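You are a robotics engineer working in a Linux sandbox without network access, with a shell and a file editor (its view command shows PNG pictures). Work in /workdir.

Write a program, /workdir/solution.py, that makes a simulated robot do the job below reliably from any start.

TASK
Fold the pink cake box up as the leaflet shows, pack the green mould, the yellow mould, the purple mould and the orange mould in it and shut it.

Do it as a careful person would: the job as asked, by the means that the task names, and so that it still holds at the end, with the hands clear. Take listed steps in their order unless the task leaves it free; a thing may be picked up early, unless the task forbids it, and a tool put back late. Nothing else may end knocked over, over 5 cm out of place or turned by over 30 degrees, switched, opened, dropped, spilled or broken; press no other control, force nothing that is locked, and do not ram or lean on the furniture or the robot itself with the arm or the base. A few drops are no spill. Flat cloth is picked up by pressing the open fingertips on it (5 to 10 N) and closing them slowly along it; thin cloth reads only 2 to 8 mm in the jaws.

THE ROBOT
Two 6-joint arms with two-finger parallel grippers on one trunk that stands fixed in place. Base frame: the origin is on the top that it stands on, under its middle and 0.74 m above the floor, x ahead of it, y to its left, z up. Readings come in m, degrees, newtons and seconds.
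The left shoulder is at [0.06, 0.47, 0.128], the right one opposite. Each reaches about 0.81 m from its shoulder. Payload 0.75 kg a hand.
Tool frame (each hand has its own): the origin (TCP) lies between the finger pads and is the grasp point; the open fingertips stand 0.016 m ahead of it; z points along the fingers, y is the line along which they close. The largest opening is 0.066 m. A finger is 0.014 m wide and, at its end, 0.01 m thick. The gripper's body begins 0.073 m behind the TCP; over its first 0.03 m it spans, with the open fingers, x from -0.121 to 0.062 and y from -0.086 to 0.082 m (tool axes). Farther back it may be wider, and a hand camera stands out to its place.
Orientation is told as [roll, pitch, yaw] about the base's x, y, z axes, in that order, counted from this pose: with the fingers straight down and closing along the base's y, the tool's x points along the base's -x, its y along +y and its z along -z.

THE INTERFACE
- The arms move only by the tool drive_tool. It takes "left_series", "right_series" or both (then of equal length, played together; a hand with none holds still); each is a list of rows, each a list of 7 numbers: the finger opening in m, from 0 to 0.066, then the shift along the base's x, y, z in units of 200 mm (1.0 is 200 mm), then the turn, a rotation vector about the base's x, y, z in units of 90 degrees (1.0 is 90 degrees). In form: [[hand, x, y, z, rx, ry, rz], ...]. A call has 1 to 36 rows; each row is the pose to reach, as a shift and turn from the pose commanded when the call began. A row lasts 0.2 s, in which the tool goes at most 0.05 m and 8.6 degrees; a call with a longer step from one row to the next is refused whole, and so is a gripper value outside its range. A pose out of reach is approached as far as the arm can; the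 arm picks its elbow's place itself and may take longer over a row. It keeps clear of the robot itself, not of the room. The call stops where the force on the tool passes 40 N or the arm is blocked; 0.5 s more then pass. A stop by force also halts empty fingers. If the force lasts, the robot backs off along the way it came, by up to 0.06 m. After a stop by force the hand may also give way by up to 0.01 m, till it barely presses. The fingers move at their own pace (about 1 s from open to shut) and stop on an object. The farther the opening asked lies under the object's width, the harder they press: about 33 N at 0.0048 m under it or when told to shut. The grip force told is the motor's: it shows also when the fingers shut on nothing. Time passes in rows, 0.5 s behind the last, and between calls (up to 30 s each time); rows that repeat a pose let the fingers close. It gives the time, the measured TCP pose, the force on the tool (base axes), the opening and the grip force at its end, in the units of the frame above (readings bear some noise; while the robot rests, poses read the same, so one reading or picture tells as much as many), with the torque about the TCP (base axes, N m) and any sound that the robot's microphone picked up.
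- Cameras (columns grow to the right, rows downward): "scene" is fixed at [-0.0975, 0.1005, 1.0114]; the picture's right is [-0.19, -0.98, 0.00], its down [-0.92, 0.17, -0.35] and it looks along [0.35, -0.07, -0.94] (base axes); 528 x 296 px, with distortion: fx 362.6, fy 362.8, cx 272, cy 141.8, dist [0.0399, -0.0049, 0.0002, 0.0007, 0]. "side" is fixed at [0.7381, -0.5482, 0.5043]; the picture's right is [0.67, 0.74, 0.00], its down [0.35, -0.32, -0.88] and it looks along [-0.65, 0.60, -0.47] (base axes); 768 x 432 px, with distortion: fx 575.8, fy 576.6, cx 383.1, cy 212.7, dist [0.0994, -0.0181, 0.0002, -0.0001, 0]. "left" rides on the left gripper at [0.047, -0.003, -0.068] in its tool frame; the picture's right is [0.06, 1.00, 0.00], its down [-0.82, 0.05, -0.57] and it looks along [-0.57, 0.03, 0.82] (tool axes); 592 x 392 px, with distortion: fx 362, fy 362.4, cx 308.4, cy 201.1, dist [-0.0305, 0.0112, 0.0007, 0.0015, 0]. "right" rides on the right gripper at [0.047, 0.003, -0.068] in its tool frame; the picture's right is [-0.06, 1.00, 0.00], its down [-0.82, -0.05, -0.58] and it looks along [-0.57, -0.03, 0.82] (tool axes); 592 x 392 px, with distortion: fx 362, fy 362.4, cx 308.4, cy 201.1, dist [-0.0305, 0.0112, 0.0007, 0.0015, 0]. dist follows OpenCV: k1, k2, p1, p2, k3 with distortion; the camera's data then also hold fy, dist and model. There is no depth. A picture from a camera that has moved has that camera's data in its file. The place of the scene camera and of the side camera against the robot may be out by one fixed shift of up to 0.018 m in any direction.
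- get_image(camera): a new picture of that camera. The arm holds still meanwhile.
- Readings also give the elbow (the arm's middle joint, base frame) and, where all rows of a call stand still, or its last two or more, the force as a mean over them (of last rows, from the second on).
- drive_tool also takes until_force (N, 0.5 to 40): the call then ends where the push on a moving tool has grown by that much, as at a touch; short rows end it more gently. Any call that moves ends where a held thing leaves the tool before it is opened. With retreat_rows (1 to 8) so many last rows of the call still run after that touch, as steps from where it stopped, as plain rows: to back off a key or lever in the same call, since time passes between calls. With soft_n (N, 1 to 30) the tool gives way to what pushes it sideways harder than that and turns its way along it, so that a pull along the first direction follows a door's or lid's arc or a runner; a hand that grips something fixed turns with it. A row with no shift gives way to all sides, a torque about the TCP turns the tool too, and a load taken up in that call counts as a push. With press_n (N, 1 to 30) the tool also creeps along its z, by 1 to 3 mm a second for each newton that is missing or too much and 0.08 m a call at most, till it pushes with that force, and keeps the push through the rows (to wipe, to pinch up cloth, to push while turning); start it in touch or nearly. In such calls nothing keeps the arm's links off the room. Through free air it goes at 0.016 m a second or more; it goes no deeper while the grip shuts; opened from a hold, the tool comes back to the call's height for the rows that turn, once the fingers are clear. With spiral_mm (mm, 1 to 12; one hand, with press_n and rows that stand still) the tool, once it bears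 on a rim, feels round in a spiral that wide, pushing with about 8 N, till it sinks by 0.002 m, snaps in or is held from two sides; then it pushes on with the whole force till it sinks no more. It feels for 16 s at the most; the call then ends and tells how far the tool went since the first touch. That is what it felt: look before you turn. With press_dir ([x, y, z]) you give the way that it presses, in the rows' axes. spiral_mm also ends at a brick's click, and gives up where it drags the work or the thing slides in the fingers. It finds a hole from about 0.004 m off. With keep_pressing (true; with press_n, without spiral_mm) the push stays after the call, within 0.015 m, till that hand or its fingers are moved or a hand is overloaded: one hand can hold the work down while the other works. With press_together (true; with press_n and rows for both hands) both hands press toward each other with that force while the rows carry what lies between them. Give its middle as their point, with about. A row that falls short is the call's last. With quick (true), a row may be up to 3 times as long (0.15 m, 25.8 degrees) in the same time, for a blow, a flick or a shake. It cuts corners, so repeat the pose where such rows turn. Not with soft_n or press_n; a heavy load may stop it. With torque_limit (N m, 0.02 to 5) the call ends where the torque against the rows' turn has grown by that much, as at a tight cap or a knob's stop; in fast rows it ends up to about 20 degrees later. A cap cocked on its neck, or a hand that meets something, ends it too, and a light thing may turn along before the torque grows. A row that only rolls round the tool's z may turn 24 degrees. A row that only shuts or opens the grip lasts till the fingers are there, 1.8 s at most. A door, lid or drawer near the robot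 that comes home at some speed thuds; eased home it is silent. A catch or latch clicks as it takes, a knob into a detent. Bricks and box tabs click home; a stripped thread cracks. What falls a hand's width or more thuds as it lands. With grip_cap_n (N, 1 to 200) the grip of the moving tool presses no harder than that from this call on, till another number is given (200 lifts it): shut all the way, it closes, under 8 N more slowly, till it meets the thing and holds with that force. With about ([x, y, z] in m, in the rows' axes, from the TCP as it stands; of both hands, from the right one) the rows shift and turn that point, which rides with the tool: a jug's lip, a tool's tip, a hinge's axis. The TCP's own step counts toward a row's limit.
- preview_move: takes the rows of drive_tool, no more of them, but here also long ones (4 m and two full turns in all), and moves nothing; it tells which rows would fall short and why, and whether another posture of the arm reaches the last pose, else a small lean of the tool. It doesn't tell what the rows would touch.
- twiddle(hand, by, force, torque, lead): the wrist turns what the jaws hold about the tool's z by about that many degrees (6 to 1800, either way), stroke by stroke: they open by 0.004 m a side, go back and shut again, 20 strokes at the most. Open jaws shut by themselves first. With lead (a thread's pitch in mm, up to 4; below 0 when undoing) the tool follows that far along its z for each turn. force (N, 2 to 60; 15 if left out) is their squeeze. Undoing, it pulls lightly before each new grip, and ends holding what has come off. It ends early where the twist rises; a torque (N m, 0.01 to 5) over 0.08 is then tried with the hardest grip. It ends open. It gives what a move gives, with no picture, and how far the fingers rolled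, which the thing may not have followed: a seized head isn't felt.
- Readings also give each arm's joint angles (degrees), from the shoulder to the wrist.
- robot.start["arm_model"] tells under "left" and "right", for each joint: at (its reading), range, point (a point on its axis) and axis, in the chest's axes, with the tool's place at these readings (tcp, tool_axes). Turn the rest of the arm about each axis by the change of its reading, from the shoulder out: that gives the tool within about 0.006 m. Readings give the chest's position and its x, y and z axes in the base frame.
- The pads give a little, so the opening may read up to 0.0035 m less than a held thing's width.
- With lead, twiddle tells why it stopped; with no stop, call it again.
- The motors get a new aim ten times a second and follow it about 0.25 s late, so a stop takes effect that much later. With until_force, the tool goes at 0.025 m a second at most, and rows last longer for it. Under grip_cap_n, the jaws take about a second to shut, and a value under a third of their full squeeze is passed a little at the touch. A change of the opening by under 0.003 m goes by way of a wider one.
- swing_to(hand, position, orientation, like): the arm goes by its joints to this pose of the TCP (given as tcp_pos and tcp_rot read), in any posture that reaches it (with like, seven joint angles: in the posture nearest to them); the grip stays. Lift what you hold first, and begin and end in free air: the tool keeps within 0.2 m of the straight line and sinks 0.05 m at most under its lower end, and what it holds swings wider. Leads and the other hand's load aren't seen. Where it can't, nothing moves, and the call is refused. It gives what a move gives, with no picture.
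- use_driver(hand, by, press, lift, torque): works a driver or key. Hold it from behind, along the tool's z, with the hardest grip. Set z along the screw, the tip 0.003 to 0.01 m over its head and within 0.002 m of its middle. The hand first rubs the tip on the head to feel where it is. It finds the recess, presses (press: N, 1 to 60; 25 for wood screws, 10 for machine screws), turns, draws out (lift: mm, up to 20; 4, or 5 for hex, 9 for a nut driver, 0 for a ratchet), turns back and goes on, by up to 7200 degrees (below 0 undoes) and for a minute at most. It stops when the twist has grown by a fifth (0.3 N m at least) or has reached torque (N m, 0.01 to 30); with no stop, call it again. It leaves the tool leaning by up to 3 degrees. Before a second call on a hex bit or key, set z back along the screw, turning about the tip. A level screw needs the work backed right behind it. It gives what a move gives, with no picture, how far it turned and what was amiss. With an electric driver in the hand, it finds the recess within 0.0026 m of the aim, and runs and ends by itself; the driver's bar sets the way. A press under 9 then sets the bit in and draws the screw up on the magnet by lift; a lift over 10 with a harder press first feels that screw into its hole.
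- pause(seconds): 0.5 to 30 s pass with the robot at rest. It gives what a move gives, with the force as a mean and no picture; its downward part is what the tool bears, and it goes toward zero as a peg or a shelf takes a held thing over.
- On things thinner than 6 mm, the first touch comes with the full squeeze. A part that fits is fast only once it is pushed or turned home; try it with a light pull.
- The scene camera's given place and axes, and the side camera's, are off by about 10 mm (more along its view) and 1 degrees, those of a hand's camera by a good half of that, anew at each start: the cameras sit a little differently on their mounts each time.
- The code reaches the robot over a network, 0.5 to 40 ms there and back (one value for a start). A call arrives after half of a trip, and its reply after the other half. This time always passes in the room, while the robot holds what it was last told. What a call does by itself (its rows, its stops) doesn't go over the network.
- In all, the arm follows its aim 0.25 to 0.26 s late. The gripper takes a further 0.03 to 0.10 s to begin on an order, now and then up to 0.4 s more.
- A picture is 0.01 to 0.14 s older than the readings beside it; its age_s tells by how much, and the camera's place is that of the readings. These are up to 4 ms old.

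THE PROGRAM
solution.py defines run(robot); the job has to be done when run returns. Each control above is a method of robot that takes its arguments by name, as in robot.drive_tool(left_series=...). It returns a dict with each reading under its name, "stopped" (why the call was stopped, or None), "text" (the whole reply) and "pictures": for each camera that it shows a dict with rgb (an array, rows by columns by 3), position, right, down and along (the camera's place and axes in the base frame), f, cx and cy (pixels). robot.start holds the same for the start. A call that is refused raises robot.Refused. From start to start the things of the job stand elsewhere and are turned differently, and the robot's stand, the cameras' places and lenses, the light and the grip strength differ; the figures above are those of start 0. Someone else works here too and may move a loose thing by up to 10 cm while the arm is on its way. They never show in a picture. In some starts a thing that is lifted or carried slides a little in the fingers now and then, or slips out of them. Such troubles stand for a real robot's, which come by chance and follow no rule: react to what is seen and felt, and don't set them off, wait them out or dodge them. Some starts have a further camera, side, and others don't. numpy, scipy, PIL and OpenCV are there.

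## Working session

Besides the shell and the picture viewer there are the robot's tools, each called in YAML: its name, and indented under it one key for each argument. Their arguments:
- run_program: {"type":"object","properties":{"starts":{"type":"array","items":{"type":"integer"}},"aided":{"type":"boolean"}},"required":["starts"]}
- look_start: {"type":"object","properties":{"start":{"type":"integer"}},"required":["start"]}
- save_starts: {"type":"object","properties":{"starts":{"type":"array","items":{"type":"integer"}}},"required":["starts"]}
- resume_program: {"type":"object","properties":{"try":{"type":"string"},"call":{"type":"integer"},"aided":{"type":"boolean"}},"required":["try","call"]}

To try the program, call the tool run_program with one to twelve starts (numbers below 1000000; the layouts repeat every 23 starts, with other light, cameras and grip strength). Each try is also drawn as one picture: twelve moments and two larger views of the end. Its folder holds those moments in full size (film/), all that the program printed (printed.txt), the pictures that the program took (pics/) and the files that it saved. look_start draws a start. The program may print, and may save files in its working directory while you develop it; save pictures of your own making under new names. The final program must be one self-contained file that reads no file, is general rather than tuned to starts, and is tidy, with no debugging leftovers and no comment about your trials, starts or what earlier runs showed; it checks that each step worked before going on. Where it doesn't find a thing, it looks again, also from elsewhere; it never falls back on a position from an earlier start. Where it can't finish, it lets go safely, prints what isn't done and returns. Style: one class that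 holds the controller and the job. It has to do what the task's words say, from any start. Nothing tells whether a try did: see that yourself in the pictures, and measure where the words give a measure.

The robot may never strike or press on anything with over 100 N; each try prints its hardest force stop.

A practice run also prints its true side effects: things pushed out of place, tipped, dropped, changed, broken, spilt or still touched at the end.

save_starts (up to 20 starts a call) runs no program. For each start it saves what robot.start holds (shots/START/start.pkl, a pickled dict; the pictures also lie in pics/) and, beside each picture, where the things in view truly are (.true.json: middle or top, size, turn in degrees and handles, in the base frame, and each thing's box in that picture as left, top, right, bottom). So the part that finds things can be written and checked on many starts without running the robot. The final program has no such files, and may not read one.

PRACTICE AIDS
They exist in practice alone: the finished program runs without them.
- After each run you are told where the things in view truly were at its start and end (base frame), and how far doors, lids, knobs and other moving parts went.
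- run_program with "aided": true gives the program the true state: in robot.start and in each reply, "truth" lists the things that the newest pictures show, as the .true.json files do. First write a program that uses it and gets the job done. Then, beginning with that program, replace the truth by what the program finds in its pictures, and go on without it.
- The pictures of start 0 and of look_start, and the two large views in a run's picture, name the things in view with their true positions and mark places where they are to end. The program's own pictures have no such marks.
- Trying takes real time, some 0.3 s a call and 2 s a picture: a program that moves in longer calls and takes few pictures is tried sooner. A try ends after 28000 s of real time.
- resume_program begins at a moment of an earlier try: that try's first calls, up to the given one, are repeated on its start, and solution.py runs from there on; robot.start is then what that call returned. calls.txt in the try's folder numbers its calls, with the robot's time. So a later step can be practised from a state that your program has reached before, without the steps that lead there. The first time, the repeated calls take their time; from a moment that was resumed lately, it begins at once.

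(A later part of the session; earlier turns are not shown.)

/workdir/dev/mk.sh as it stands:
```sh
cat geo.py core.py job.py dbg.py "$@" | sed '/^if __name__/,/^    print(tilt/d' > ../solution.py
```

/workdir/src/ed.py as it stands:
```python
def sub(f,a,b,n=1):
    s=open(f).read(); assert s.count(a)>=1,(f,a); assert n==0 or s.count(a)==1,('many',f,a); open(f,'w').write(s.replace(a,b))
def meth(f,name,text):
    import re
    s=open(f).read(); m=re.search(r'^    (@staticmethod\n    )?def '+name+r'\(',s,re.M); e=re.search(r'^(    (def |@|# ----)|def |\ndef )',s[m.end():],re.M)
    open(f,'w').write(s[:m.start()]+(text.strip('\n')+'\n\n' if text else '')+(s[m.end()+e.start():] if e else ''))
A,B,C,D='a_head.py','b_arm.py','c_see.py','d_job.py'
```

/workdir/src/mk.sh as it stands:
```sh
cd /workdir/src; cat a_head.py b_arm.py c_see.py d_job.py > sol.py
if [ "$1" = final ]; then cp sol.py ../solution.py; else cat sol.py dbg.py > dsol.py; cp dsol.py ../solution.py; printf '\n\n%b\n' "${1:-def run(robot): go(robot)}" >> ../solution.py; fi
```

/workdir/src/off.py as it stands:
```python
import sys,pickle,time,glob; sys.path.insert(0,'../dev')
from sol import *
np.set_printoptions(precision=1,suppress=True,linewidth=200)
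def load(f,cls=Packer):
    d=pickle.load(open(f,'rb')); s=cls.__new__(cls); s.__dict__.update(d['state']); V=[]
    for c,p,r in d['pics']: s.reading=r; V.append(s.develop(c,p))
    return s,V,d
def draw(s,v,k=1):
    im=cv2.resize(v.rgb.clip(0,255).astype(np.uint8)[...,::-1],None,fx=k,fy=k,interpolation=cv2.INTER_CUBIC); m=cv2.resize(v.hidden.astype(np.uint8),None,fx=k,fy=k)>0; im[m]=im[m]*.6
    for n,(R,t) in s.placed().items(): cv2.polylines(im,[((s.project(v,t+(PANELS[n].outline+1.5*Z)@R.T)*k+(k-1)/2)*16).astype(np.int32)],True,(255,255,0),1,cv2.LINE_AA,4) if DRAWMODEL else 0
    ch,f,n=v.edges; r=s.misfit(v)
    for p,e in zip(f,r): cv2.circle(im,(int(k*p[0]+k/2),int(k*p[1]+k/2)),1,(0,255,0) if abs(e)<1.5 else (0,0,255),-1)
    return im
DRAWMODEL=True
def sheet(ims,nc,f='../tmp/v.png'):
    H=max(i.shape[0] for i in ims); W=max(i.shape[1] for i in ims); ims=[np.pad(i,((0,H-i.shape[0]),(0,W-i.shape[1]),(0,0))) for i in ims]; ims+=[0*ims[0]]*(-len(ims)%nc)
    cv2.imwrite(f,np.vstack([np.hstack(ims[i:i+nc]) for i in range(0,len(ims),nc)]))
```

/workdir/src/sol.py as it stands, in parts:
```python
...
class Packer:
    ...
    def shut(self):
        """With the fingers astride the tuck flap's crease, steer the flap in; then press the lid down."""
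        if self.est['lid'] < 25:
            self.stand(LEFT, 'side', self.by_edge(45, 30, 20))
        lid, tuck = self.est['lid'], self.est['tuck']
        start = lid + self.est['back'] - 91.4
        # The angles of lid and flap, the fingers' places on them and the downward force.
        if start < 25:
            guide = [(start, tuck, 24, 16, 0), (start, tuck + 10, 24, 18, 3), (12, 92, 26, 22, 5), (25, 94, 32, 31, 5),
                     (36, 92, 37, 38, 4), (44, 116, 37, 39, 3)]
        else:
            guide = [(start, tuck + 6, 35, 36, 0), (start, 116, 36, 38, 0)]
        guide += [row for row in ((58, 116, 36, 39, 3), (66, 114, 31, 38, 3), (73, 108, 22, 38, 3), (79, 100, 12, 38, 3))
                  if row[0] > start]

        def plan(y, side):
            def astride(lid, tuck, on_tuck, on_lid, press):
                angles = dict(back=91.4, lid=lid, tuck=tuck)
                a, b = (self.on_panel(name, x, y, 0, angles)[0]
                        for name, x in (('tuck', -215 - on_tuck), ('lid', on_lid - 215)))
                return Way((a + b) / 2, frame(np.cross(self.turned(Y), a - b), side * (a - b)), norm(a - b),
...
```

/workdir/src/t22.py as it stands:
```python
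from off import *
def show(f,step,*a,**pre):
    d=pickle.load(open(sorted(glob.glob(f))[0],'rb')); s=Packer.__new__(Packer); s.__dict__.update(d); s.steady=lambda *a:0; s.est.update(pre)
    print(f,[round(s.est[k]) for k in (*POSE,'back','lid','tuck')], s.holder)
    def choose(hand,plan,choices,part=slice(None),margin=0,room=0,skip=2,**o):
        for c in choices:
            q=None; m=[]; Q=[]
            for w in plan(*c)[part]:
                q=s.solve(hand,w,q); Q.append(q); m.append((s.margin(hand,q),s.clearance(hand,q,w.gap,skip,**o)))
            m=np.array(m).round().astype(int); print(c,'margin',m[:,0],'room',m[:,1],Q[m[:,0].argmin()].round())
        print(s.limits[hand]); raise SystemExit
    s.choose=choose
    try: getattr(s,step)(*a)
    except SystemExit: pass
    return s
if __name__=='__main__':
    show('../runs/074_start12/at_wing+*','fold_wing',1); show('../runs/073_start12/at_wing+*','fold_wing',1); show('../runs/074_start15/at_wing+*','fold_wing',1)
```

```bash
cd /workdir/src; cat c_see.py; ls /workdir; ls /workdir/runs 2>/dev/null | tail -20
```

```text
    # ---- The box's model

    def placed(self, angles=()):
        """Axes and origin that take each panel from the flat blank to the base frame."""
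        est, angles = self.est, dict(angles)
        places = {'base': (turn(Z, est['yaw']), np.array([est['x'], est['y'], 0]))}
        for name, panel in PANELS.items():
            if panel.parent:
                fold = turn((panel.out[1], -panel.out[0], 0), angles.get(name, est[name]))
                axes, origin = places[panel.parent]
                places[name] = axes @ fold, origin + axes @ (panel.hinge - fold @ panel.hinge)
        return places

    def on_panel(self, name, x, y, z, angles=()):
        axes, origin = self.placed(angles)[name]
        return origin + axes @ (x, y, z), axes

    def on_box(self, x, y, z):
        return self.on_panel('base', x, y, z)[0]

    def in_box(self, point):
        axes, origin = self.placed()['base']
        return (point - origin) @ axes

    def turned(self, axes):
        """Axes or a direction given in the box frame, in the base frame."""
        return turn(Z, self.est['yaw']) @ axes

    # ---- Vision

    def develop(self, camera, picture):
        """An undistorted picture with its redness and a vote on each pixel: pink, not or unknown."""
        lens = np.array([[picture['f'], 0, picture['cx']], [0, picture['fy'], picture['cy']], [0, 0, 1]])
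        rgb = picture['rgb'].astype(np.float32)
        rgb, inside = (cv2.undistort(image, lens, np.asarray(picture['dist'])) for image in (rgb, 0 * rgb[..., 0] + 1))
        red, green, blue = cv2.GaussianBlur(rgb, (0, 0), .6).transpose(2, 0, 1)
        pinkness = (.65 * red + .35 * blue - green) / ((red + green + blue) / 3 + 20)
        vote = np.where(red > 248, np.clip((pinkness - .01) / .02, 0, 1), np.clip((pinkness - .08) / .04, -1, 1))
        vote[blue < .6 * green] = -1
        self.pictures += 1
        view = SimpleNamespace(
            camera=camera, name=self.pictures, lens=lens, rgb=rgb, redness=red - green, vote=vote,
            lines=np.clip(cv2.morphologyEx(pinkness, cv2.MORPH_BLACKHAT, np.ones((9, 9))) / .06 - .3, 0, 1),
            place=1000 * np.asarray(picture['position']),
            axes=Rotation.from_matrix(np.c_[picture['right'], picture['down'], picture['along']]).as_matrix())
        hidden = (inside < .99).astype(np.uint8)
        balls = [(p, 22) for p in line(*POLE[::2], 30)] + [(20 * Z, 48)]
        for h in SIDE:
            tip, axes, joints, _ = self.chain(h, self.true_joints(h))
            if h == camera:
                view.joints = self.read_joints(h)
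                dark = (rgb.max(2) < 75).astype(np.uint8)
                hidden |= cv2.dilate(cv2.morphologyEx(dark, cv2.MORPH_OPEN, np.ones((11, 11))), np.ones((11, 11)))
            else:
                balls += [(p, 14) for p in hand_points(tip, axes, self.opening(h))]
                balls += [(p, 48) for a, b in (joints[1:3], joints[2:4]) for p in line(a, b, 14)]
        centres, radii = map(np.array, zip(*balls))
        place, axes = self.camera(view)
        for pixel, radius, depth in zip(self.project(view, centres), radii, (centres - place) @ axes[:, 2]):
            if depth > 2 * radius:
                cv2.circle(hidden, tuple(map(int, pixel)), int(lens[0, 0] * radius / depth + 1), 1, -1)
        view.hidden = hidden > 0
        view.vote[view.hidden] = 0
        return view

    def photograph(self, camera):
        return self.develop(camera, self.robot.get_image(camera=camera)['pictures'][camera])

    def camera(self, view):
        """Where the camera truly was: its place and axes, with the estimated errors taken out."""
        place, axes = view.place, view.axes
        if view.camera in SIDE:
            read = self.tool(view.camera, view.joints, true=False)
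            true = self.tool(view.camera, view.joints + self.vector(view.camera + ' joints'))
            change = true[1] @ read[1].T
            place, axes = true[0] + change @ (place - read[0]), change @ axes
        error = self.vector(view.camera) + self.vector(view.name)
        return place + axes @ error[3:], axes @ spin(error[:3])

    def project(self, view, points):
        place, axes = self.camera(view)
        local = (points - place) @ axes @ view.lens.T
        return local[..., :2] / np.maximum(local[..., 2:], 20)

    def rays(self, view, pixels):
        place, axes = self.camera(view)
        return place, np.c_[pixels, np.ones(len(pixels))] @ np.linalg.inv(view.lens).T @ axes.T

    def outline(self, view, placed):
        """The pixels that the box would cover."""
        corners = [origin + (PANELS[name].outline + 1.5 * Z) @ axes.T for name, (axes, origin) in placed.items()]
        pixels = (16 * self.project(view, np.concatenate(corners))).astype(np.int32)
        mask = np.zeros(view.vote.shape, np.uint8)
        for polygon in np.split(pixels, np.cumsum([len(c) for c in corners])[:-1]):
            cv2.fillConvexPoly(mask, polygon, 1, shift=4)
        return mask > 0

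    def overlap(self, views):
        """The pink area that the box explains less the other area that it covers, in cm²."""
        placed = self.placed()
        return sum(view.vote[self.outline(view, placed)].sum()
                   * (norm(view.place - placed['base'][1]) / view.lens[0, 0] / 10) ** 2 for view in views)

    def search(self, views, spreads, rounds=4):
        """Coarse fit: change one estimate at a time, in ever smaller steps, while the overlap grows."""
        start = {key: self.est[key] for key in spreads}

        def score():
            return self.overlap(views) - sum(((self.est[k] - start[k]) / spreads[k]) ** 2 for k in spreads) / 2

        best = score()
        for size in .5 ** np.arange(rounds):
            for _ in range(6):
                before = best
                for key, way in product(spreads, (size, -size)):
                    self.est[key] += way * spreads[key]
                    value = score()
                    if value > best:
                        best = value
                    else:
                        self.est[key] -= way * spreads[key]
                if best == before:
                    break
        return best

    def trace(self, views, name):
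        """Find a flap's angle also where it stands before pink: there its cut edges show as thin lines."""
        expected, scores = self.est[name], []
        for angle in np.arange(-45, 125, 2.5):
            self.est[name] = angle
            placed, score = self.placed(), self.overlap(views) - abs(angle - expected) / 40
            points = self.marks(OWNERS == list(PANELS).index(name))[:, 0].reshape(-1, 2, 3).mean(1)
            for view in views:
                pixels = self.project(view, points)
                cut = ~meets_pink(*self.rays(view, pixels), placed)
                score += .6 * map_coordinates(view.lines * ~view.hidden, pixels[cut].T[::-1], order=1).sum()
            scores.append((score, angle))
        self.est[name] = max(scores)[1]

    def marks(self, chosen):
        """Pairs of points along the panels' edges, in the base frame."""
        axes, origins = map(np.array, zip(*self.placed().values()))
        return origins[OWNERS[chosen], None] + np.einsum('nij,nkj->nki', axes[OWNERS[chosen]], MARKS[chosen])

    def match(self, view, reach):
        """Where the picture shows the edges at which the model's pink ends, within `reach` pixels."""
        placed, chosen = self.placed(), np.arange(len(MARKS))
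        pixels, ahead = self.project(view, self.marks(chosen)).transpose(1, 0, 2)
        normals = unit((ahead - pixels) @ [[0, -1], [1, 0]])
        chosen = chosen[((pixels > 0) & (pixels < view.vote.shape[::-1])).all(1)]

        def pink(offset):
            return meets_pink(*self.rays(view, pixels[chosen] + offset * normals[chosen]), placed)

        normals[chosen[pink(.05)]] *= -1
        for offset in (-.05, .05, -2.5, .9):
            chosen = chosen[pink(offset) == (offset < 0)]
        pixels, normals, steps = pixels[chosen], normals[chosen], np.arange(-reach - 1, reach + 1.1, .5)
        across = (pixels[:, None] + normals[:, None] * steps[:, None]).transpose(2, 0, 1)[::-1]
        redness = map_coordinates(np.where(view.hidden, np.nan, view.redness), across, order=1, cval=np.nan)
        fall, steps = np.nan_to_num(redness[:, :-4] - redness[:, 4:]), steps[2:-2]
        peak = (fall * np.exp(-(steps / reach) ** 2 / 2)).argmax(1).clip(1, len(steps) - 2)
        before, most, after = (fall[np.arange(len(peak)), peak + i] for i in (-1, 0, 1))
        offset = steps[peak] + (before - after) / np.minimum(before - 2 * most + after, -1e-6) / 4
        good = (most > 10) & (np.minimum(before, after) > 0) & (abs(offset - steps[peak]) < 1)
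        view.expected = np.isfinite(redness[:, len(steps) // 2 + 2]).sum()
        view.edges = chosen[good], (pixels + offset[:, None] * normals)[good], normals[good]

    def misfit(self, view):
        chosen, found, normals = view.edges
        return ((self.project(view, self.marks(chosen)[:, 0]) - found) * normals).sum(1)

    def adjust(self, views, priors, scale):
        """One robust Gauss-Newton step on the matched edges; `priors` holds means and spreads."""
        keys = list(priors)
        means, spreads = np.array([priors[key] for key in keys], float).T
        normal, slope = np.diag(spreads ** -2), (np.array([self.est[key] for key in keys]) - means) / spreads ** 2
        for view in views:
            misfit = self.misfit(view)
            jacobian = np.zeros((len(keys), len(misfit)))
            for i, key in enumerate(keys):
                if isinstance(key, str) or key[0] == view.name or view.camera in str(key[0]):
                    self.est[key] += .01
                    jacobian[i] = (self.misfit(view) - misfit) / .01
                    self.est[key] -= .01
            weighted = jacobian / (1 + (misfit / scale) ** 2)
            normal, slope = normal + weighted @ jacobian.T, slope + weighted @ misfit
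        for key, step in zip(keys, np.linalg.solve(normal, slope)):
            self.est[key] -= step
        return dict(zip(keys, np.sqrt(np.diag(np.linalg.inv(normal)))))

    def refine(self, views, priors, reaches=(12, 8, 5, 3, 3)):
        """Fine fit on the edges. Gives how unsure each estimate remains."""
        for reach in reaches:
            for view in views:
                self.match(view, reach if view.camera in SIDE else max(2, reach // 2))
            for _ in range(2):
                doubt = self.adjust(views, priors, reach / 4)
        return doubt

    def support(self, view):
        """The share of the edges that the picture should show which lie where the model has them."""
        return (abs(self.misfit(view)) < 1.5).sum() / max(view.expected, 30)

    def wobble(self, owner, angle, shift):
        """Priors for the six errors of a camera or of a single view."""
        return {(owner, i): (0, spread) for i, spread in enumerate([angle] * 3 + [shift] * 3)}

    def priors(self, spreads):
        return {key: (self.est[key], spread) for key, spread in spreads.items()}

    def viewpoint(self, hand, target, azimuth, lean, distance, roll):
        """The way point from which the hand's camera sees a target between the open fingers."""
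        place, axes = self.mount[hand]
        toward = -tilt(azimuth, lean)[:, 2]
        camera = frame(-toward, turn(Z, roll) @ X) @ turn(X, -6)
        axes = camera @ axes.T
        return Way(target + distance * toward - axes @ place, axes, OPEN)

    def view_from(self, hand, way):
        self.travel(hand, way, rest=2)
        return self.photograph(hand)

    def find_blank(self, view):
        """Locate the flat blank anywhere on the table."""
        rows, columns = np.nonzero(view.vote > .5)
        eye, rays = self.rays(view, np.c_[columns, rows])
        points = eye - rays * eye[2] / rays[:, 2:]
        points = points[(points[:, 0] > -60) & (points[:, 0] < 500) & (abs(points[:, 1]) < 450)]
        if len(points) < 500:
            return False
        results = []
        for yaw in range(-180, 180, 30):
            self.est.update(zip(POSE, (*(np.median(points, 0) + turn(Z, yaw) @ X * 55)[:2], yaw)))
            results.append((self.search([view], dict(x=30, y=30, yaw=12)), [self.est[key] for key in POSE]))
        self.est.update(zip(POSE, max(results)[1]))
        self.refine([view], self.priors(dict(x=10, y=10, yaw=3)) | self.wobble(view.name, 1, 10))
        return self.support(view) > .5

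    def survey(self, hand, count=9):
        """Pictures of the flat blank from postures that differ as much as they can."""
        postures, chosen = [], []
        for azimuth, (lean, distance), roll in product(range(0, 360, 45), ((15, 330), (42, 270)), range(0, 360, 45)):
            way = self.viewpoint(hand, self.on_box(-25, 40 * SIDE[hand], 0), azimuth, lean, distance, roll)
            q = self.solve(hand, way)
            if self.margin(hand, q) > 14 and abs(q[3]) < 110 and self.clearance(hand, q, OPEN) > 50:
                postures.append((q * (3, 2, 2, 1.5, 1.5, .8), way))
        last = self.joints[hand] * (3, 2, 2, 1.5, 1.5, .8)
        for _ in range(min(count, len(postures))):
            chosen.append(max(postures, key=lambda p: min(norm(p[0] - q) for q in [c[0] for c in chosen] or [last])))
        views = []
        while chosen:
            last, way = chosen.pop(np.argmin([abs(q - last).max() for q, _ in chosen]))
            views.append(self.view_from(hand, way))
        self.park(hand)
        return views

    def calibrate(self, scene, views):
        """Fit the errors of the joints and cameras together with the blank's pose."""
        for view in [scene] + views:
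            self.search([view], {(view.name, i): spread for i, spread in enumerate((4, 4, 4, 15, 15, 15))}, 5)
            self.refine([view], self.wobble(view.name, 5, 30))
        views = [view for view in views if self.support(view) > .5]
        if min(sum(view.camera == h for view in views) for h in SIDE) < 5:
            return False
        priors = self.priors(dict(x=20, y=20, yaw=3)) | self.wobble('scene', 1, 10) | self.wobble(scene.name, .002, .02)
        for h in SIDE:
            priors |= self.wobble(h, .6, 5) | self.wobble(h + ' foot', .4, 3)
            priors |= {(h + ' joints', i): (0, spread) for i, spread in enumerate((2, 1, 1, 2.5, 2, 2))}
        for view in views:
            priors |= self.wobble(view.name, .2, .7)
        for scale in (3, 3, 2):
            self.adjust([scene] + views, priors, scale)
        self.refine([scene] + views, priors, (3,))
        return True

    def find_edge(self, views):
        """The table's front edge: the x at which the colour changes all along y."""
        xs, ys = self.est['x'] + np.arange(-20, 330), np.arange(-450, 450, 5)
        found = []
        for view in views:
            pixels = self.project(view, np.stack(np.broadcast_arrays(xs[:, None], ys, 0), -1)).astype(np.float32)
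            colour = np.where((view.hidden | (view.vote > 0))[..., None], np.nan, view.rgb)
            colour = cv2.remap(colour / (colour.sum(2, keepdims=True) + 30), pixels, None, cv2.INTER_LINEAR,
                               borderValue=(np.nan,) * 3)
            change = colour[6:] - colour[:-6]
            seen = np.isfinite(change[..., 0]).sum(1)
            strength = norm(np.nansum(change, 1)) / (seen + 20)
            x = xs[strength.argmax() + 3]
            if strength.max() > .015:
                found.append((view.place[0] < x, x))
        behind = [x for sees_top, x in found if sees_top]
        return np.median(behind if len(behind) > 2 else [x for _, x in found] or [np.inf])

    def sight(self, view, colour):
        """The ray to the middle of a mould's patch, or None if the view has no whole one."""
        hue, saturation, value = cv2.cvtColor(view.rgb / 255, cv2.COLOR_RGB2HSV).transpose(2, 0, 1)
        middle, width, vivid = COLOURS[colour]
        tinted = abs(hue - middle) < width
        mask = (tinted & (saturation > vivid) & (value > .12)).astype(np.uint8)
        best = .5, None
        for contour in cv2.findContours(cv2.morphologyEx(mask, cv2.MORPH_CLOSE, np.ones((3, 3))),
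                                        cv2.RETR_EXTERNAL, cv2.CHAIN_APPROX_NONE)[0]:
            hull = cv2.convexHull(contour)
            area, x, y = map(cv2.moments(hull).get, ('m00', 'm10', 'm01'))
            if area > 30 and tinted[cv2.fillConvexPoly(0 * mask, hull, 1) > 0].mean() > .65:
                eye, (ray,) = self.rays(view, [[x / area, y / area]])
                depth = (25 - eye[2]) / ray[2]
                size = np.sqrt(area / np.pi) * depth / view.lens[0, 0] / 21
                if -150 < (eye + depth * ray)[0] < self.edge + 10 and abs(size - 1) < best[0]:
                    best = abs(size - 1), (eye, unit(ray))
        return best[1]

    def note_moulds(self, view):
        """Update the moulds that a view shows; one that seems not to have moved keeps its place."""
        for colour in COLOURS:
            sight = self.sight(view, colour)
            if sight:
                foot = sight[0] + sight[1] * (25 - sight[0][2]) / sight[1][2] - 17 * Z
                if norm(foot - self.moulds.get(colour, np.inf)) > 12:
                    self.moulds[colour] = foot

dev
pics
runs
shots
solution.py
src
start0
tmp
073_start14
073_start15
073_start16
073_start17
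073_start4
073_start6
073_start8
073_start9
074_start10
074_start11
074_start12
074_start13
074_start15
074_start18
074_start19
074_start20
074_start21
074_start22
074_start7
074_start9
```

```bash
cd /workdir/src; export OMP_NUM_THREADS=1; cat > e6.py <<'EOF'
from ed import *
sub(D,"(36, 92, 37, 38, 4), (44, 116, 37, 39, 3)]","(36, 92, 37, 38, 4), (44, 130, 37, 39, 3)]")
sub(D,"guide = [(start, tuck + 6, 35, 36, 0), (start, 116, 36, 38, 0)]","guide = [(start, tuck + 6, 35, 36, 0), (start, 130, 36, 38, 0)]")
sub(D,"((58, 116, 36, 39, 3), (66, 114, 31, 38, 3), (73, 108, 22, 38, 3), (79, 100, 12, 38, 3))","((56, 130, 37, 39, 3), (66, 124, 33, 38, 3), (73, 112, 23, 38, 3), (79, 100, 12, 38, 3))")
EOF
python3 e6.py; sh mk.sh; grep -v '^    ' ../runs/074_start12/log.txt | tail -32; timeout 300 python3 t22.py
```

```text
  mould [ 24.8 341.3  10.7] err [ 0.8 -2.7  1.2]
  look24 0.82 t761 (211 23 1) err[ 3.6 -1.5  0.3] be+=82[89] top+=81[87] i+=101[93] fe-=95[90] be-=83[89] i-=101[94]
purple_mould_packed #291
  mould [ 98.8 247.6  11.9] err [ 1.8 -2.4  2.4]
  look25 0.85 t802 (213 23 1) err[ 3.6 -1.9  0.5] be+=82[89] top+=81[87] i+=101[93] fe-=95[90] i-=101[94]
orange_mould_packed #308
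  mould [ 14.3 257.7  10.8] err [ 1.3 -3.3  1.3]
  look26 0.80 t857 (216 24 -1) err[ 3.8 -1.3  0.3] be+=81[89] top+=81[87] i+=101[93] i-=101[94]
tuck_flap_folded #325
  look27 0.85 t871 (200 -57 -0) err[ 2.6 -1.5 -0.3] fe-=95[90] be-=83[89] i-=101[95]
  look28 0.78 t910 (199 -58 -0) err[ 3.2 -2.7 -0. ] tuck=66[70] top+=81[87] fe-=95[90] be-=83[89] i-=101[95]
  trace 70[70]
wing+_folded #342
Trouble with getting the wing+ folded: the left arm has no room
  look29 0.86 t931 (199 -57 0) err[ 3.  -1.1  0.2] be+=80[89] top+=81[87] i+=101[93] fe-=95[90] i-=101[94]
  trace -28[-29]
wing+_folded #352
  look30 0.78 t944 (199 -60 0) err[ 3.1 -1.6  0.2] fe-=95[90] be-=82[90] i-=101[95]
Trouble with getting the wing+ folded: the left arm has no room
  look31 0.86 t963 (199 -59 0) err[ 2.6 -0.9  0.2] be+=79[89] top+=81[87] i+=101[93] fe-=95[90] i-=101[94]
  trace -28[-29]
wing+_folded #369
  look32 0.77 t976 (199 -62 0) err[ 3.1 -2.1  0.1] fe-=95[90] be-=82[89] i-=101[95]
Trouble with getting the wing+ folded: the left arm has no room
  look33 0.83 t995 (199 -61 0) err[ 2.6 -1.4  0.1] be+=78[89] top+=81[87] i+=101[93] fe-=95[90] i-=101[94]
  trace -28[-29]
wing+_folded #386
  look34 0.78 t1008 (199 -64 0) err[ 2.8 -1.8  0. ] fe-=95[90] be-=81[90] i-=101[95]
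Trouble with getting the wing+ folded: the left arm has no room
  look35 0.86 t1027 (199 -63 0) err[ 2.6 -0.9  0.1] be+=76[89] top+=81[87] i+=101[93] fe-=95[90] i-=101[94]
  trace -28[-29]
Not done: the wing+ folded, the wing- folded, the lid shut
../runs/074_start12/at_wing+* [199, -58, 0, 87, -14, 70] right
(75, 1) margin [ -3  -2  -7 -13 -18 -20 -20 -20 -19 -18 -23 -28] room [21 51 55 57 49 41 32 24 11 10 11 56] [  70.   -2.  151. -201.   47.  173.]
(75, -1) margin [ -3  -2  -7 -13 -18 -20 -20 -20 -19 -18 -23 -28] room [ 0  0  0  1  9 14 19 19 11 10 11 21] [  70.   -2.  151. -201.   47.   -7.]
(70, 1) margin [  3   3  -3  -9 -14 -17 -18 -17 -16 -15 -21 -27] room [34 59 59 59 50 38 29 22  8  6  8 55] [  72.   -5.  150. -200.   37.  174.]
(70, -1) margin [  3   3  -3  -9 -14 -17 -18 -17 -16 -15 -21 -27] room [ 2  2  6 11 16 23 29 22  8  6  8 28] [  72.   -5.  150. -200.   37.   -6.]
(62, 1) margin [ 18  17  10   1  -5  -9 -10 -10  -8  -6 -15 -23] room [61 57 58 55 46 35 24 20  5  0  7 50] [  75.   -9.  146. -196.   21.  173.]
(62, -1) margin [ 18  17  10   1  -5  -9 -10 -10  -8  -6 -15 -23] room [20 20 24 29 33 35 24 20  5  0  7 41] [  75.   -9.  146. -196.   21.   -7.]
[[-175. -104.    2. -175. -105. -175.]
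 [ 175.   70.  178.  175.  126.  175.]]
../runs/073_start12/at_wing+* [196, -58, 1, 87, 1, 68] right
(75, 1) margin [-4 -4 -2  2  4  5  6  6  6  5  8  9] room [31 57 57 57 52 41 32 24 11 10 11 53] [  81.   -9.  162.  170.   48. -178.]
(75, -1) margin [ 7  5 10 17 21 22 23 22 21 20 25 28] room [ 9  9  9 10 13 16 20 21 11 10 11 15] [ 83.  -3. 155. 172.  47.   1.]
(70, 1) margin [-2 -3  1  5  8  9 10 10 10  9 13 14] room [46 60 59 59 50 38 29 22  8  6  8 54] [  84.   -7.  153.  172.   36. -177.]
(70, -1) margin [ 8  5 12 19 24 26 26 26 25 24 26 30] room [19 19 20 21 21 26 29 22  8  6  8 24] [ 84.  -7. 153. 172.  36.   3.]
(62, 1) margin [ 3  0  7 14 15 15 15 14 13 12 13 18] room [75 57 58 55 46 35 24 20  6  0  7 50] [  84.  -11.  149.  169.   20. -174.]
(62, -1) margin [11  8 13 14 15 15 15 14 13 12 13 18] room [38 38 39 39 40 35 24 20  6  0  7 41] [ 84. -11. 149. 169.  20.   6.]
[[-175. -104.    2. -175. -105. -175.]
 [ 175.   70.  178.  175.  126.  175.]]
../runs/074_start15/at_wing+* [270, -34, 0, 87, 2, 68] right
(75, 1) margin [13 11 13 15 16 17 18 18 18 17 20 20] room [31 57 57 57 52 41 32 24 11 10 11 53] [  59.   -3.  154.  141.   51. -162.]
(75, -1) margin [19 25 26 28 31 34 37 39 38 38 38 35] room [10 10 10 11 18 21 21 21 11 10 11 21] [ 51.  -8. 160. 133.  54.  20.]
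(70, 1) margin [20 17 19 22 23 24 24 24 25 24 27 27] room [45 60 59 59 50 38 29 22  8  6  8 54] [  60.   -7.  152.  136.   42. -156.]
(70, -1) margin [20 26 28 30 33 35 34 33 30 30 31 36] room [21 21 21 21 25 32 29 22  8  6  8 32] [ 53. -13. 158. 128.  45.  28.]
(62, 1) margin [23 20 22 24 24 24 24 22 20 20 21 28] room [74 57 58 55 46 35 24 20  6  0  7 50] [  61.  -11.  148.  122.   29. -140.]
(62, -1) margin [23 20 22 24 24 24 24 22 20 20 21 28] room [39 39 40 40 41 35 24 20  6  0  7 50] [ 61. -11. 148. 122.  29.  40.]
[[-175. -104.    2. -175. -105. -175.]
 [ 175.   70.  178.  175.  126.  175.]]
```

```bash
cd /workdir/runs; for s in 074_start*; do echo $s; grep -A7 'tuck_flap_folded' $s/log.txt | grep -E 'look|tight|trace' | cut -c1-170 | head -5; done
```

```text
074_start10
  look28 0.83 t866 (270 -32 -1) err[-4.6  1.2  0.2] front=88 fe-=96[90] be-=81[90] top-=88[82]
    tight fold_tuck left (20, 1) margin 18@1 room 9@13
  look29 0.90 t901 (270 -34 -0) err[-5.  -0.6  0.7] tuck=69 fe-=96[90] be-=81[90] top-=88[82]
  trace 70[70]
  look30 0.88 t933 (273 -39 0) err[-4.  -0.6  0.4] back=91 be+=82[90] wing+=76 fe-=96[90] be-=81[90] top-=88[82]
074_start11
  look27 0.83 t871 (273 -32 -1) err[ 7.6 -3.2 -0.6] front=88 be-=83[89] top-=80[86] i-=100[94]
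  look28 0.88 t904 (272 -34 -1) err[ 7.3 -3.8 -0.5] tuck=69 top+=80[86] be-=83[89] top-=80[86] i-=100[94]
  trace 70[70]
    tight fold_wing left (75, 1) margin 10@1 room 10@9
  look29 0.87 t937 (275 -37 -0) err[ 7.7 -4.1 -0.3] be+=83[89] wing+=92 top+=80[86] be-=83[89] top-=80[86] i-=100[94]
074_start12
    tight grab_side right (1, 25, 12) margin 38@0 room 12@1
  look27 0.85 t871 (200 -57 -0) err[ 2.6 -1.5 -0.3] fe-=95[90] be-=83[89] i-=101[95]
    tight fold_tuck left (10, -1) margin 6@1 room 14@12
  look28 0.78 t910 (199 -58 -0) err[ 3.2 -2.7 -0. ] tuck=66[70] top+=81[87] fe-=95[90] be-=83[89] i-=101[95]
  trace 70[70]
074_start13
  look28 0.88 t853 (273 -31 -1) err[-0.9 -4.2 -0.9] tilt1 be-=83[89] top-=80[86] i-=100[94]
  look29 0.92 t886 (273 -32 -1) err[ 0.2 -4.4 -0.8] tuck=69 top+=79[86] be-=83[89] top-=80[86] i-=100[94]
  trace 70[70]
  look30 0.91 t918 (275 -37 -0) err[-0.2 -5.6 -0.4] be+=83[89] wing+=91 top+=79[86] be-=83[90] top-=80[87] i-=100[94]
  trace 90[91]
074_start15
  look27 0.84 t849 (271 -32 -0) err[-6.5  3.8  0.9] tilt1 be-=83[90]
    tight fold_tuck left (20, -1) margin 17@1 room 10@13
  look28 0.94 t890 (270 -34 0) err[-6.   3.5  0.4] tuck=67 be-=83[90]
  trace 68[69]
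  look29 0.94 t927 (273 -38 1) err[-5.8  2.9  0.6] wing+=92 be-=83[90]
074_start18
  look29 0.90 t904 (271 -31 -0) err[-4.2  2.2 -0.5] front=88 fe-=97[90] be-=83[89] top-=81[86] i-=101[95]
    tight fold_tuck left (20, 1) margin 20@1 room 11@13
  look30 0.92 t939 (270 -33 0) err[-4.3  1.8  0.3] tuck=68 fe-=97[90] be-=83[89] top-=81[86] i-=101[95]
  trace 68[69]
  look31 0.94 t974 (272 -37 1) err[-4.5  1.6 -0.1] back=91 be+=83[90] wing+=91 fe-=97[90] be-=83[90] top-=81[86] i-=101[95]
074_start19
  look28 0.85 t894 (271 -30 -1) err[3.2 0.2 0.4] be-=82[89] wing-=4[0] i-=99[94]
    tight fold_tuck left (30, 1) margin 11@1 room 15@13
  look29 0.91 t926 (271 -32 -0) err[ 3.7 -0.6 -0.2] tuck=70 be-=82[89] i-=99[94]
  trace 70[71]
    tight fold_wing left (75, -1) margin 17@0 room 8@0
074_start20
  look29 0.89 t936 (274 -32 -0) err[ 2.5 -0.8 -0.3] tilt1 be-=83[89]
    tight fold_tuck left (30, 1) margin 11@1 room 16@13
  look30 0.93 t969 (272 -32 0) err[ 2.2 -1.1  0.3] tuck=70 be-=83[89]
  trace 70[71]
    tight fold_wing left (75, -1) margin 17@0 room 7@0
074_start21
  look28 0.89 t879 (273 -32 -0) err[ 3.5 -3.4 -0.3] tilt1 front=89 be-=83[89] top-=80[86] i-=100[94]
    tight fold_tuck left (30, 1) margin 12@1 room 16@13
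  look29 0.89 t913 (271 -34 -0) err[ 3.6 -4.8 -1. ] tuck=70 be-=83[89] top-=80[86] i-=100[94]
  trace 70[70]
    tight fold_wing left (75, -1) margin 17@0 room 6@0
074_start22
  look28 0.93 t847 (271 -31 -0) err[ 1.8 -0.2 -0.3] i-=100[94]
    tight fold_tuck left (30, 1) margin 11@1 room 15@13
  look29 0.96 t879 (270 -32 -0) err[ 1.7 -0.7 -0.1] tuck=68 top+=80[86] i-=100[94]
  trace 68[69]
  look30 0.95 t913 (274 -36 -0) err[ 1.6 -1.5 -0. ] be+=84[90] wing+=91 top+=80[86] i-=100[94]
074_start7
  look28 0.84 t847 (272 -30 -1) err[-0.8 -2.6 -0.5] front=88 be-=84[89] i-=99[94]
    tight fold_tuck left (30, 1) margin 12@1 room 16@13
  look29 0.85 t881 (270 -32 0) err[-0.5 -3.7  0.3] tuck=69 be-=84[89] i-=99[93]
  trace 70[70]
  look30 0.89 t918 (271 -35 1) err[-0.7 -3.3 -0.3] be+=79[89] wing+=92 be-=84[90] i-=99[93]
074_start9
    tight grab_side right (1, 25, 12) margin 31@0 room 12@1
  look29 0.85 t880 (271 -29 0) err[ 3.6 -0.3  0.1] tilt1 top-=81[86] i-=100[94]
    tight fold_tuck left (20, 1) margin 20@1 room 10@13
  look30 0.86 t914 (269 -31 1) err[ 3.  -0.8 -0. ] tuck=69 top-=81[87] i-=100[94]
  trace 70[69]
```

```bash
cd /workdir/runs; grep -nE 'lid=|wing\+=|^[a-z]|STOP|!!' 074_start12/log.txt | cut -c1-200 | head -60; echo; grep -nE 'lid=|wing[+-]=' 074_start{10,15,9,13,18,19,20,21,22,11,7}/log.txt | grep -v 't[19][0-9][0-9]' | cut -c1-170 | head -50
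```

```text
1:blank_found #0
6:front_wall_folded #44
9:back_wall_folded #71
11:  look4 0.84 t224 (191 -157 18) err[ 3.3 -0.5  0.1] tilt2 front=82[87] back=37[6] lid=10 tuck=6[0]
12:  look5 0.92 t276 (171 -167 20) err[ 4.  -1.7  0.2] front=87 back=94 lid=1 tuck=-8[-12] be+=-32 wing+=4[1] be-=-33
13:back_ear-_folded #102
19:front_ear-_folded #117
22:back_ear+_folded #124
27:  look10 0.80 t434 (200 -100 0) err[ 2.6 -2.7  0.4] back=63[72] lid=-1[-18] be+=84 wing+=-5[-29] wing-=9[0]
29:front_ear+_folded #145
30:  look11 0.77 t456 (199 -99 0) err[ 2.9 -2.1  0.4] back=65[72] lid=-5[-18] fe+=88 wing+=-17 wing-=8[0]
32:side_flap+_raised #152
33:  look12 0.77 t480 (199 -96 0) err[ 2.8 -2.6  0.4] lid=-8[-18] wing+=-22 o+=44 top+=31 i+=6[2] wing-=5[0]
34:side_flap-_raised #162
35:  look13 0.90 t505 (197 7 -1) err[ 2.4  1.6 -0.2] back=70[74] lid=-10[-18] wing+=-30
37:side_wall-_locked #184
43:side_wall+_locked #212
49:green_mould_packed #246
53:  look23 0.88 t723 (208 22 1) err[ 1.3 -1.6  0.3] lid=-15 be+=82[89] top+=81[87] i+=101[93] fe-=95[90] be-=83[89] i-=101[94]
54:yellow_mould_packed #274
58:purple_mould_packed #291
61:orange_mould_packed #308
64:tuck_flap_folded #325
70:wing+_folded #342
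74:wing+_folded #352
79:wing+_folded #369
84:wing+_folded #386

074_start10/log.txt:13:  look5 0.83 t234 (286 -137 3) err[-4.9  3.1 -0.5] tilt3 front=80[88] back=38[6] lid=9[12] tuck=7[0]
074_start10/log.txt:14:  look6 0.91 t283 (262 -140 5) err[-4.7  1.9 -0. ] front=87 back=94 lid=1 tuck=-8[-11] be+=-28 be-=-28
074_start10/log.txt:19:  look8 0.92 t337 (265 -63 4) err[-5.3  2.8  0.8] front=76[89] back=78 wing+=5[1] be-=84
074_start10/log.txt:36:  look13 0.88 t488 (268 -94 -1) err[-5.   1.1  0.4] wing+=1 o+=44 top+=32[30]
074_start15/log.txt:12:  look4 0.82 t215 (287 -131 3) err[-3.6  7.5  1. ] tilt3 back=37[6] lid=8[12] tuck=10[1] wing+=6[1]
074_start15/log.txt:13:  look5 0.89 t264 (263 -133 2) err[-4.7  5.   1.1] back=93 lid=1 tuck=-9[-12] be+=-27 be-=-27 wing-=4[1]
074_start15/log.txt:18:  look7 0.90 t314 (267 -63 5) err[-6.2  4.9  1. ] back=78 wing+=1 be-=82
074_start15/log.txt:35:  look13 0.88 t490 (267 2 0) err[-7.1  5.   1.1] wing-=9
074_start15/log.txt:36:  look14 0.84 t512 (270 2 1) err[-7.   5.   0.7] back=77 wing-=13[0] o-=45 top-=31
074_start15/log.txt:38:  look15 0.81 t523 (270 1 1) err[-6.5  4.5  0.6] back=89 wing-=3
074_start9/log.txt:12:  look5 0.79 t222 (348 -134 7) err[ 2.4  1.  -0.8] tilt2 back=38[6] lid=10 tuck=5[-1] wing-=6[0]
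074_start9/log.txt:13:  look6 0.92 t270 (327 -136 7) err[ 2.8  0.5 -0.7] back=92 lid=1 tuck=-9[-12] be+=-25 be-=-26 wing-=2
074_start9/log.txt:46:  look20 0.85 t672 (266 -58 1) err[ 3.2  0.4 -0.3] lid=-3[0] be+=84[89] o+=90 top+=80 i+=100 be-=83[89] top-=80[86] i-=100[93]
074_start13/log.txt:11:  look5 0.79 t228 (294 -138 3) err[-0.6 -2.9 -1.4] tilt3 back=38[6] lid=8[11] tuck=8[0] wing-=7[1]
074_start13/log.txt:12:  look6 0.91 t275 (271 -143 4) err[-0.4 -3.3 -0.1] back=93 lid=1 tuck=-7[-12] be+=-28 wing+=4[1] be-=-29 wing-=2
074_start13/log.txt:24:  look10 0.88 t376 (267 -93 -0) err[-0.2 -3.2 -0.1] wing+=0
074_start18/log.txt:12:  look5 0.87 t221 (340 -133 4) err[-4.9  0.6 -0.4] tilt2 front=76[88] back=36[6] lid=11 tuck=5[-0]
074_start18/log.txt:13:  look6 0.90 t269 (318 -134 5) err[-4.6  2.1  0.4] front=87 back=92 lid=1 tuck=-8[-11] be+=-25 wing+=4[1] be-=-26
074_start18/log.txt:16:  look7 0.92 t289 (264 -62 4) err[-4.   2.6  0.1] front=75[88] wing+=8[1]
074_start18/log.txt:18:  look8 0.90 t343 (262 -60 4) err[-4.2  4.3 -0.4] front=76[88] back=76 wing+=7[1] be-=82
074_start18/log.txt:21:  look9 0.90 t364 (262 -60 3) err[-4.2  3.4 -0.5] front=76[88] wing+=3 fe-=95[98]
074_start18/log.txt:35:  look14 0.93 t518 (267 5 -1) err[-4.6  4.9 -0.6] tuck=-12 wing-=6
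074_start18/log.txt:36:  look15 0.92 t539 (269 4 -0) err[-4.1  3.9 -0.2] wing-=7[0] o-=45 top-=30 i-=4[2]
074_start18/log.txt:38:  look16 0.85 t552 (269 3 -0) err[-4.3  3.5 -0.1] back=89 wing+=-2[1] wing-=1
074_start18/log.txt:45:  look19 0.85 t644 (268 1 -0) err[-3.5  3.2 -0.4] wing+=-4[1] fe-=97[89] be-=83[89] top-=80[86] i-=100[93]
074_start18/log.txt:62:  look27 0.73 t851 (284 23 -0) err[-2.4  1.7 -0.3] be+=83[89] wing+=1 i+=100[94] fe-=97[90] i-=101[93]
074_start19/log.txt:12:  look5 0.87 t223 (347 -133 7) err[ 5.   1.9 -0.4] tilt1 back=40[6] lid=7[12] tuck=6[-1] wing-=4[0]
074_start19/log.txt:13:  look6 0.91 t272 (325 -139 6) err[ 4.6  0.8 -0.1] back=93 lid=2 tuck=-10 be+=-28 be-=-28
074_start19/log.txt:16:  look7 0.90 t292 (268 -65 5) err[4.  0.3 0.2] wing-=-1
074_start19/log.txt:35:  look14 0.89 t503 (265 3 0) err[3.3 1.8 0.2] wing+=4[1]
074_start19/log.txt:44:  look19 0.85 t620 (268 -54 -1) err[ 4.2  0.8 -0.5] wing+=-1 be-=82[89] i-=99[93]
074_start19/log.txt:51:  look23 0.88 t695 (277 21 -1) err[ 3.5 -0.5  0.4] be+=82[89] wing+=3[1] i+=100[94] be-=82[89] i-=99[93]
074_start19/log.txt:64:  look28 0.85 t894 (271 -30 -1) err[3.2 0.2 0.4] be-=82[89] wing-=4[0] i-=99[94]
074_start20/log.txt:11:  look4 0.85 t213 (289 -132 3) err[ 2.9  1.  -0.6] tilt2 back=37[6] lid=10[12] tuck=8[1] wing-=7[0]
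074_start20/log.txt:12:  look5 0.91 t262 (267 -134 5) err[ 1.9 -0.3 -0.1] back=93 lid=1 tuck=-8[-11] be+=-27 be-=-27 wing-=2
074_start20/log.txt:15:  look6 0.91 t281 (267 -65 5) err[ 2.5  0.1 -0.3] wing+=5[1]
074_start20/log.txt:20:  look8 0.88 t337 (265 -61 4) err[2.5 0.2 0.1] wing+=1 fe-=89
074_start21/log.txt:11:  look5 0.93 t231 (292 -141 7) err[ 1.6 -3.6 -0.9] tilt2 front=78[88] back=35[6] lid=12 tuck=4[0]
074_start21/log.txt:12:  look6 0.94 t279 (266 -144 8) err[ 1.5 -2.2 -0.3] front=87 back=93 lid=1 tuck=-7[-12] be+=-28 wing+=4[1] be-=-28
074_start21/log.txt:25:  look11 0.92 t434 (266 -99 -0) err[ 2.1 -2.1 -1. ] back=73 be+=82 wing+=-0
074_start22/log.txt:11:  look5 0.88 t231 (295 -139 7) err[2.8 1.  0. ] tilt2 back=39[6] lid=12 fe+=-1[-12]
074_start22/log.txt:12:  look6 0.93 t279 (271 -142 7) err[ 2.1 -0.4 -0.1] back=94 lid=1 tuck=-9[-12] fe+=-12 be+=-30 be-=-30
074_start22/log.txt:64:  look27 0.83 t834 (283 22 -0) err[ 2.3 -1.3 -0.3] be+=83[89] wing+=4[1] top+=80[86] i+=100[93] i-=100[93]
074_start11/log.txt:11:  look4 0.77 t213 (292 -130 3) err[ 6.1 -1.6 -1.1] tilt4 front=78[88] back=37[6] lid=8[12] tuck=8[0] wing+=5[1] wing-=5[0]
074_start11/log.txt:12:  look5 0.88 t261 (275 -132 5) err[ 6.6 -2.1 -0.6] front=87 back=92 lid=1 tuck=-9[-11] be+=-26 be-=-26
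074_start11/log.txt:15:  look6 0.85 t280 (268 -63 4) err[ 7.3 -1.8 -0.6] wing-=0
074_start11/log.txt:24:  look9 0.85 t380 (267 -94 0) err[ 7.3 -1.6  0.1] wing+=1
074_start7/log.txt:12:  look5 0.90 t233 (339 -134 7) err[-0.7  0.3 -0.7] tilt2 back=38[6] lid=11 wing+=7[1]
074_start7/log.txt:13:  look6 0.97 t282 (317 -139 8) err[-1.  -2.   0.4] back=93 lid=1 tuck=-9[-11] be+=-27 wing+=3 be-=-28
074_start7/log.txt:27:  look11 0.88 t441 (266 -98 1) err[-0.5 -1.8 -0.4] back=73 be+=83 wing-=6[0]
```

```bash
cd /workdir/runs; sed -n 12,48p 074_start12/log.txt | cut -c1-200; echo; sed -n 12,40p 073_start12/log.txt | cut -c1-200; sed -n 120,146p 074_start12/calls.txt | cut -c1-200
```

```text
  look5 0.92 t276 (171 -167 20) err[ 4.  -1.7  0.2] front=87 back=94 lid=1 tuck=-8[-12] be+=-32 wing+=4[1] be-=-33
back_ear-_folded #102
    tight grab_front left (1, 0) margin 37@0 room 9@1
  look6 0.91 t294 (181 -36 14) err[ 3.7 -0.4  0.1] front=81[89]
    tight fold_ear right ((84, 72, 50, 28, 5), (49, 46, 42, 36, 34), (42, 42, 40, 36, 35)) margin 22@1 room 2@17
  look7 0.91 t327 (180 -34 14) err[3.3 0.3 0. ] front=82[88] back=79 be-=83
  trace 85[82]
front_ear-_folded #117
  look8 0.84 t352 (180 -33 14) err[ 3.4  0.2 -0.1] front=81[88] fe-=94
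  trace 95[95]
back_ear+_folded #124
    tight grab_front right (-1, 0) margin 41@1 room 3@1
  look9 0.91 t378 (197 -93 1) err[ 3.3 -1.3  0.5] front=88
    tight fold_ear left ((90, 78, 50, 28, 5), (53, 50, 42, 36, 34), (42, 42, 40, 36, 35)) margin 5@0 room 6@1
    NOTE #137 left hand out of reach, approached as far as the arm can: row 17 (row 17: joint 4 at its end (1 is at the shoulder); short by 0.01 m and 4.0 degrees)
  look10 0.80 t434 (200 -100 0) err[ 2.6 -2.7  0.4] back=63[72] lid=-1[-18] be+=84 wing+=-5[-29] wing-=9[0]
  trace 82[82]
front_ear+_folded #145
  look11 0.77 t456 (199 -99 0) err[ 2.9 -2.1  0.4] back=65[72] lid=-5[-18] fe+=88 wing+=-17 wing-=8[0]
  trace 90[89]
side_flap+_raised #152
  look12 0.77 t480 (199 -96 0) err[ 2.8 -2.6  0.4] lid=-8[-18] wing+=-22 o+=44 top+=31 i+=6[2] wing-=5[0]
side_flap-_raised #162
  look13 0.90 t505 (197 7 -1) err[ 2.4  1.6 -0.2] back=70[74] lid=-10[-18] wing+=-30
  look14 0.89 t527 (199 5 -0) err[2.1 0.4 0.7] o-=45 top-=31
side_wall-_locked #184
  look15 0.92 t542 (199 5 -0) err[2.2 0.8 0.6] back=88 tuck=-3[2] wing-=-2[1]
    tight roll_side right (4, 12) margin 33@1 room 5@11
    NOTE #198 heard: click, click
  look16 0.93 t580 (199 4 -1) err[ 2.  -0.1  0.4] fe-=95[90] be-=83[89] o-=90 top-=86[81] i-=101[99]
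  look17 0.92 t595 (199 3 -1) err[ 2.  -0.5  0.3] tuck=1 fe-=95[90] be-=83[89] i-=101[94]
side_wall+_locked #212
  look18 0.91 t619 (198 -54 0) err[ 2.2 -1.9  0.2] fe-=95[90] be-=83[89] i-=101[94]
    tight roll_side left (6, 16) margin 34@3 room 3@11
    NOTE #232 heard: click, click
  look19 0.89 t658 (197 -56 0) err[ 2.7 -1.6  0.1] be+=83[89] o+=89 top+=81 i+=101[98] fe-=95[90] be-=83[89] wing-=2 i-=101[94]
  look20 0.89 t671 (197 -56 0) err[ 2.8 -1.6  0.1] be+=83[89] top+=81[87] i+=101[93] fe-=95[90] be-=83[89] i-=101[94]

  look5 0.92 t254 (169 -164 21) err[ 4.2 -1.4  0.5] front=87 back=94 lid=1 tuck=-8[-12] be+=-32 be-=-32
back_ear-_folded #102
    tight grab_front left (1, 0) margin 38@0 room 10@1
  look6 0.92 t269 (181 -37 14) err[ 3.9 -1.1  0.3] front=81[89]
    tight fold_ear right ((84, 72, 50, 28, 5), (49, 46, 42, 36, 34), (42, 42, 40, 36, 35)) margin 22@1 room 1@17
  look7 0.90 t299 (180 -34 14) err[ 3.5 -0.1  0.1] front=82[89] back=79 be-=83 wing-=-2[0]
  trace 82[82]
front_ear-_folded #117
  look8 0.84 t320 (181 -33 14) err[ 3.6 -0.4  0.1] front=82[89] fe-=94
  trace 95[95]
back_ear+_folded #124
    tight grab_front right (-1, 0) margin 41@1 room 3@1
  look9 0.88 t345 (197 -95 1) err[ 3.2 -0.4  0.5] front=88 wing-=3[0]
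    tight fold_ear left ((90, 78, 50, 28, 5), (53, 50, 42, 36, 34), (42, 42, 40, 36, 35)) margin 5@0 room 6@1
  look10 0.91 t400 (197 -98 1) err[ 3.  -1.5  0.5] back=74 be+=85
  trace 85[84]
front_ear+_folded #143
  look11 0.85 t420 (197 -100 1) err[ 2.6 -1.6  0.6] fe+=87
  trace 90[87]
side_flap+_raised #150
  look12 0.83 t444 (200 -95 0) err[ 3.5 -1.4  0.1] o+=44 top+=31 i+=5[2]
side_flap-_raised #160
  look13 0.91 t468 (196 9 -1) err[2.6 0.6 0.2]
  look14 0.88 t488 (197 7 -1) err[2.2 0.8 0.4] back=79 o-=45 top-=33[31]
side_wall-_locked #182
  look15 0.89 t499 (197 7 -1) err[2.2 0.6 0.4] back=88
    tight roll_side right (4, 12) margin 33@1 room 5@11
    NOTE #196 heard: click, click
  look16 0.87 t538 (197 6 -1) err[2.5 1.2 0.3] fe-=95[90] be-=83[89] o-=89 top-=80 i-=100
120 345.1 s pause
121 347.0 s drive_tool
122 351.9 s drive_tool
123 351.9 s get_image
124 352.0 s get_image
125 356.4 s drive_tool
126 358.1 s drive_tool
127 359.1 s drive_tool
128 362.5 s drive_tool
129 367.2 s drive_tool
130 368.3 s drive_tool
131 370.1 s drive_tool
132 371.2 s drive_tool
133 374.2 s drive_tool
134 378.1 s drive_tool
135 378.2 s get_image
136 378.3 s get_image
137 412.6 s drive_tool
138 414.0 s swing_to
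139 414.8 s swing_to
140 422.4 s drive_tool
141 425.9 s pause
142 429.3 s drive_tool
143 434.2 s drive_tool
144 434.2 s get_image
145 434.3 s get_image
146 441.1 s drive_tool
```

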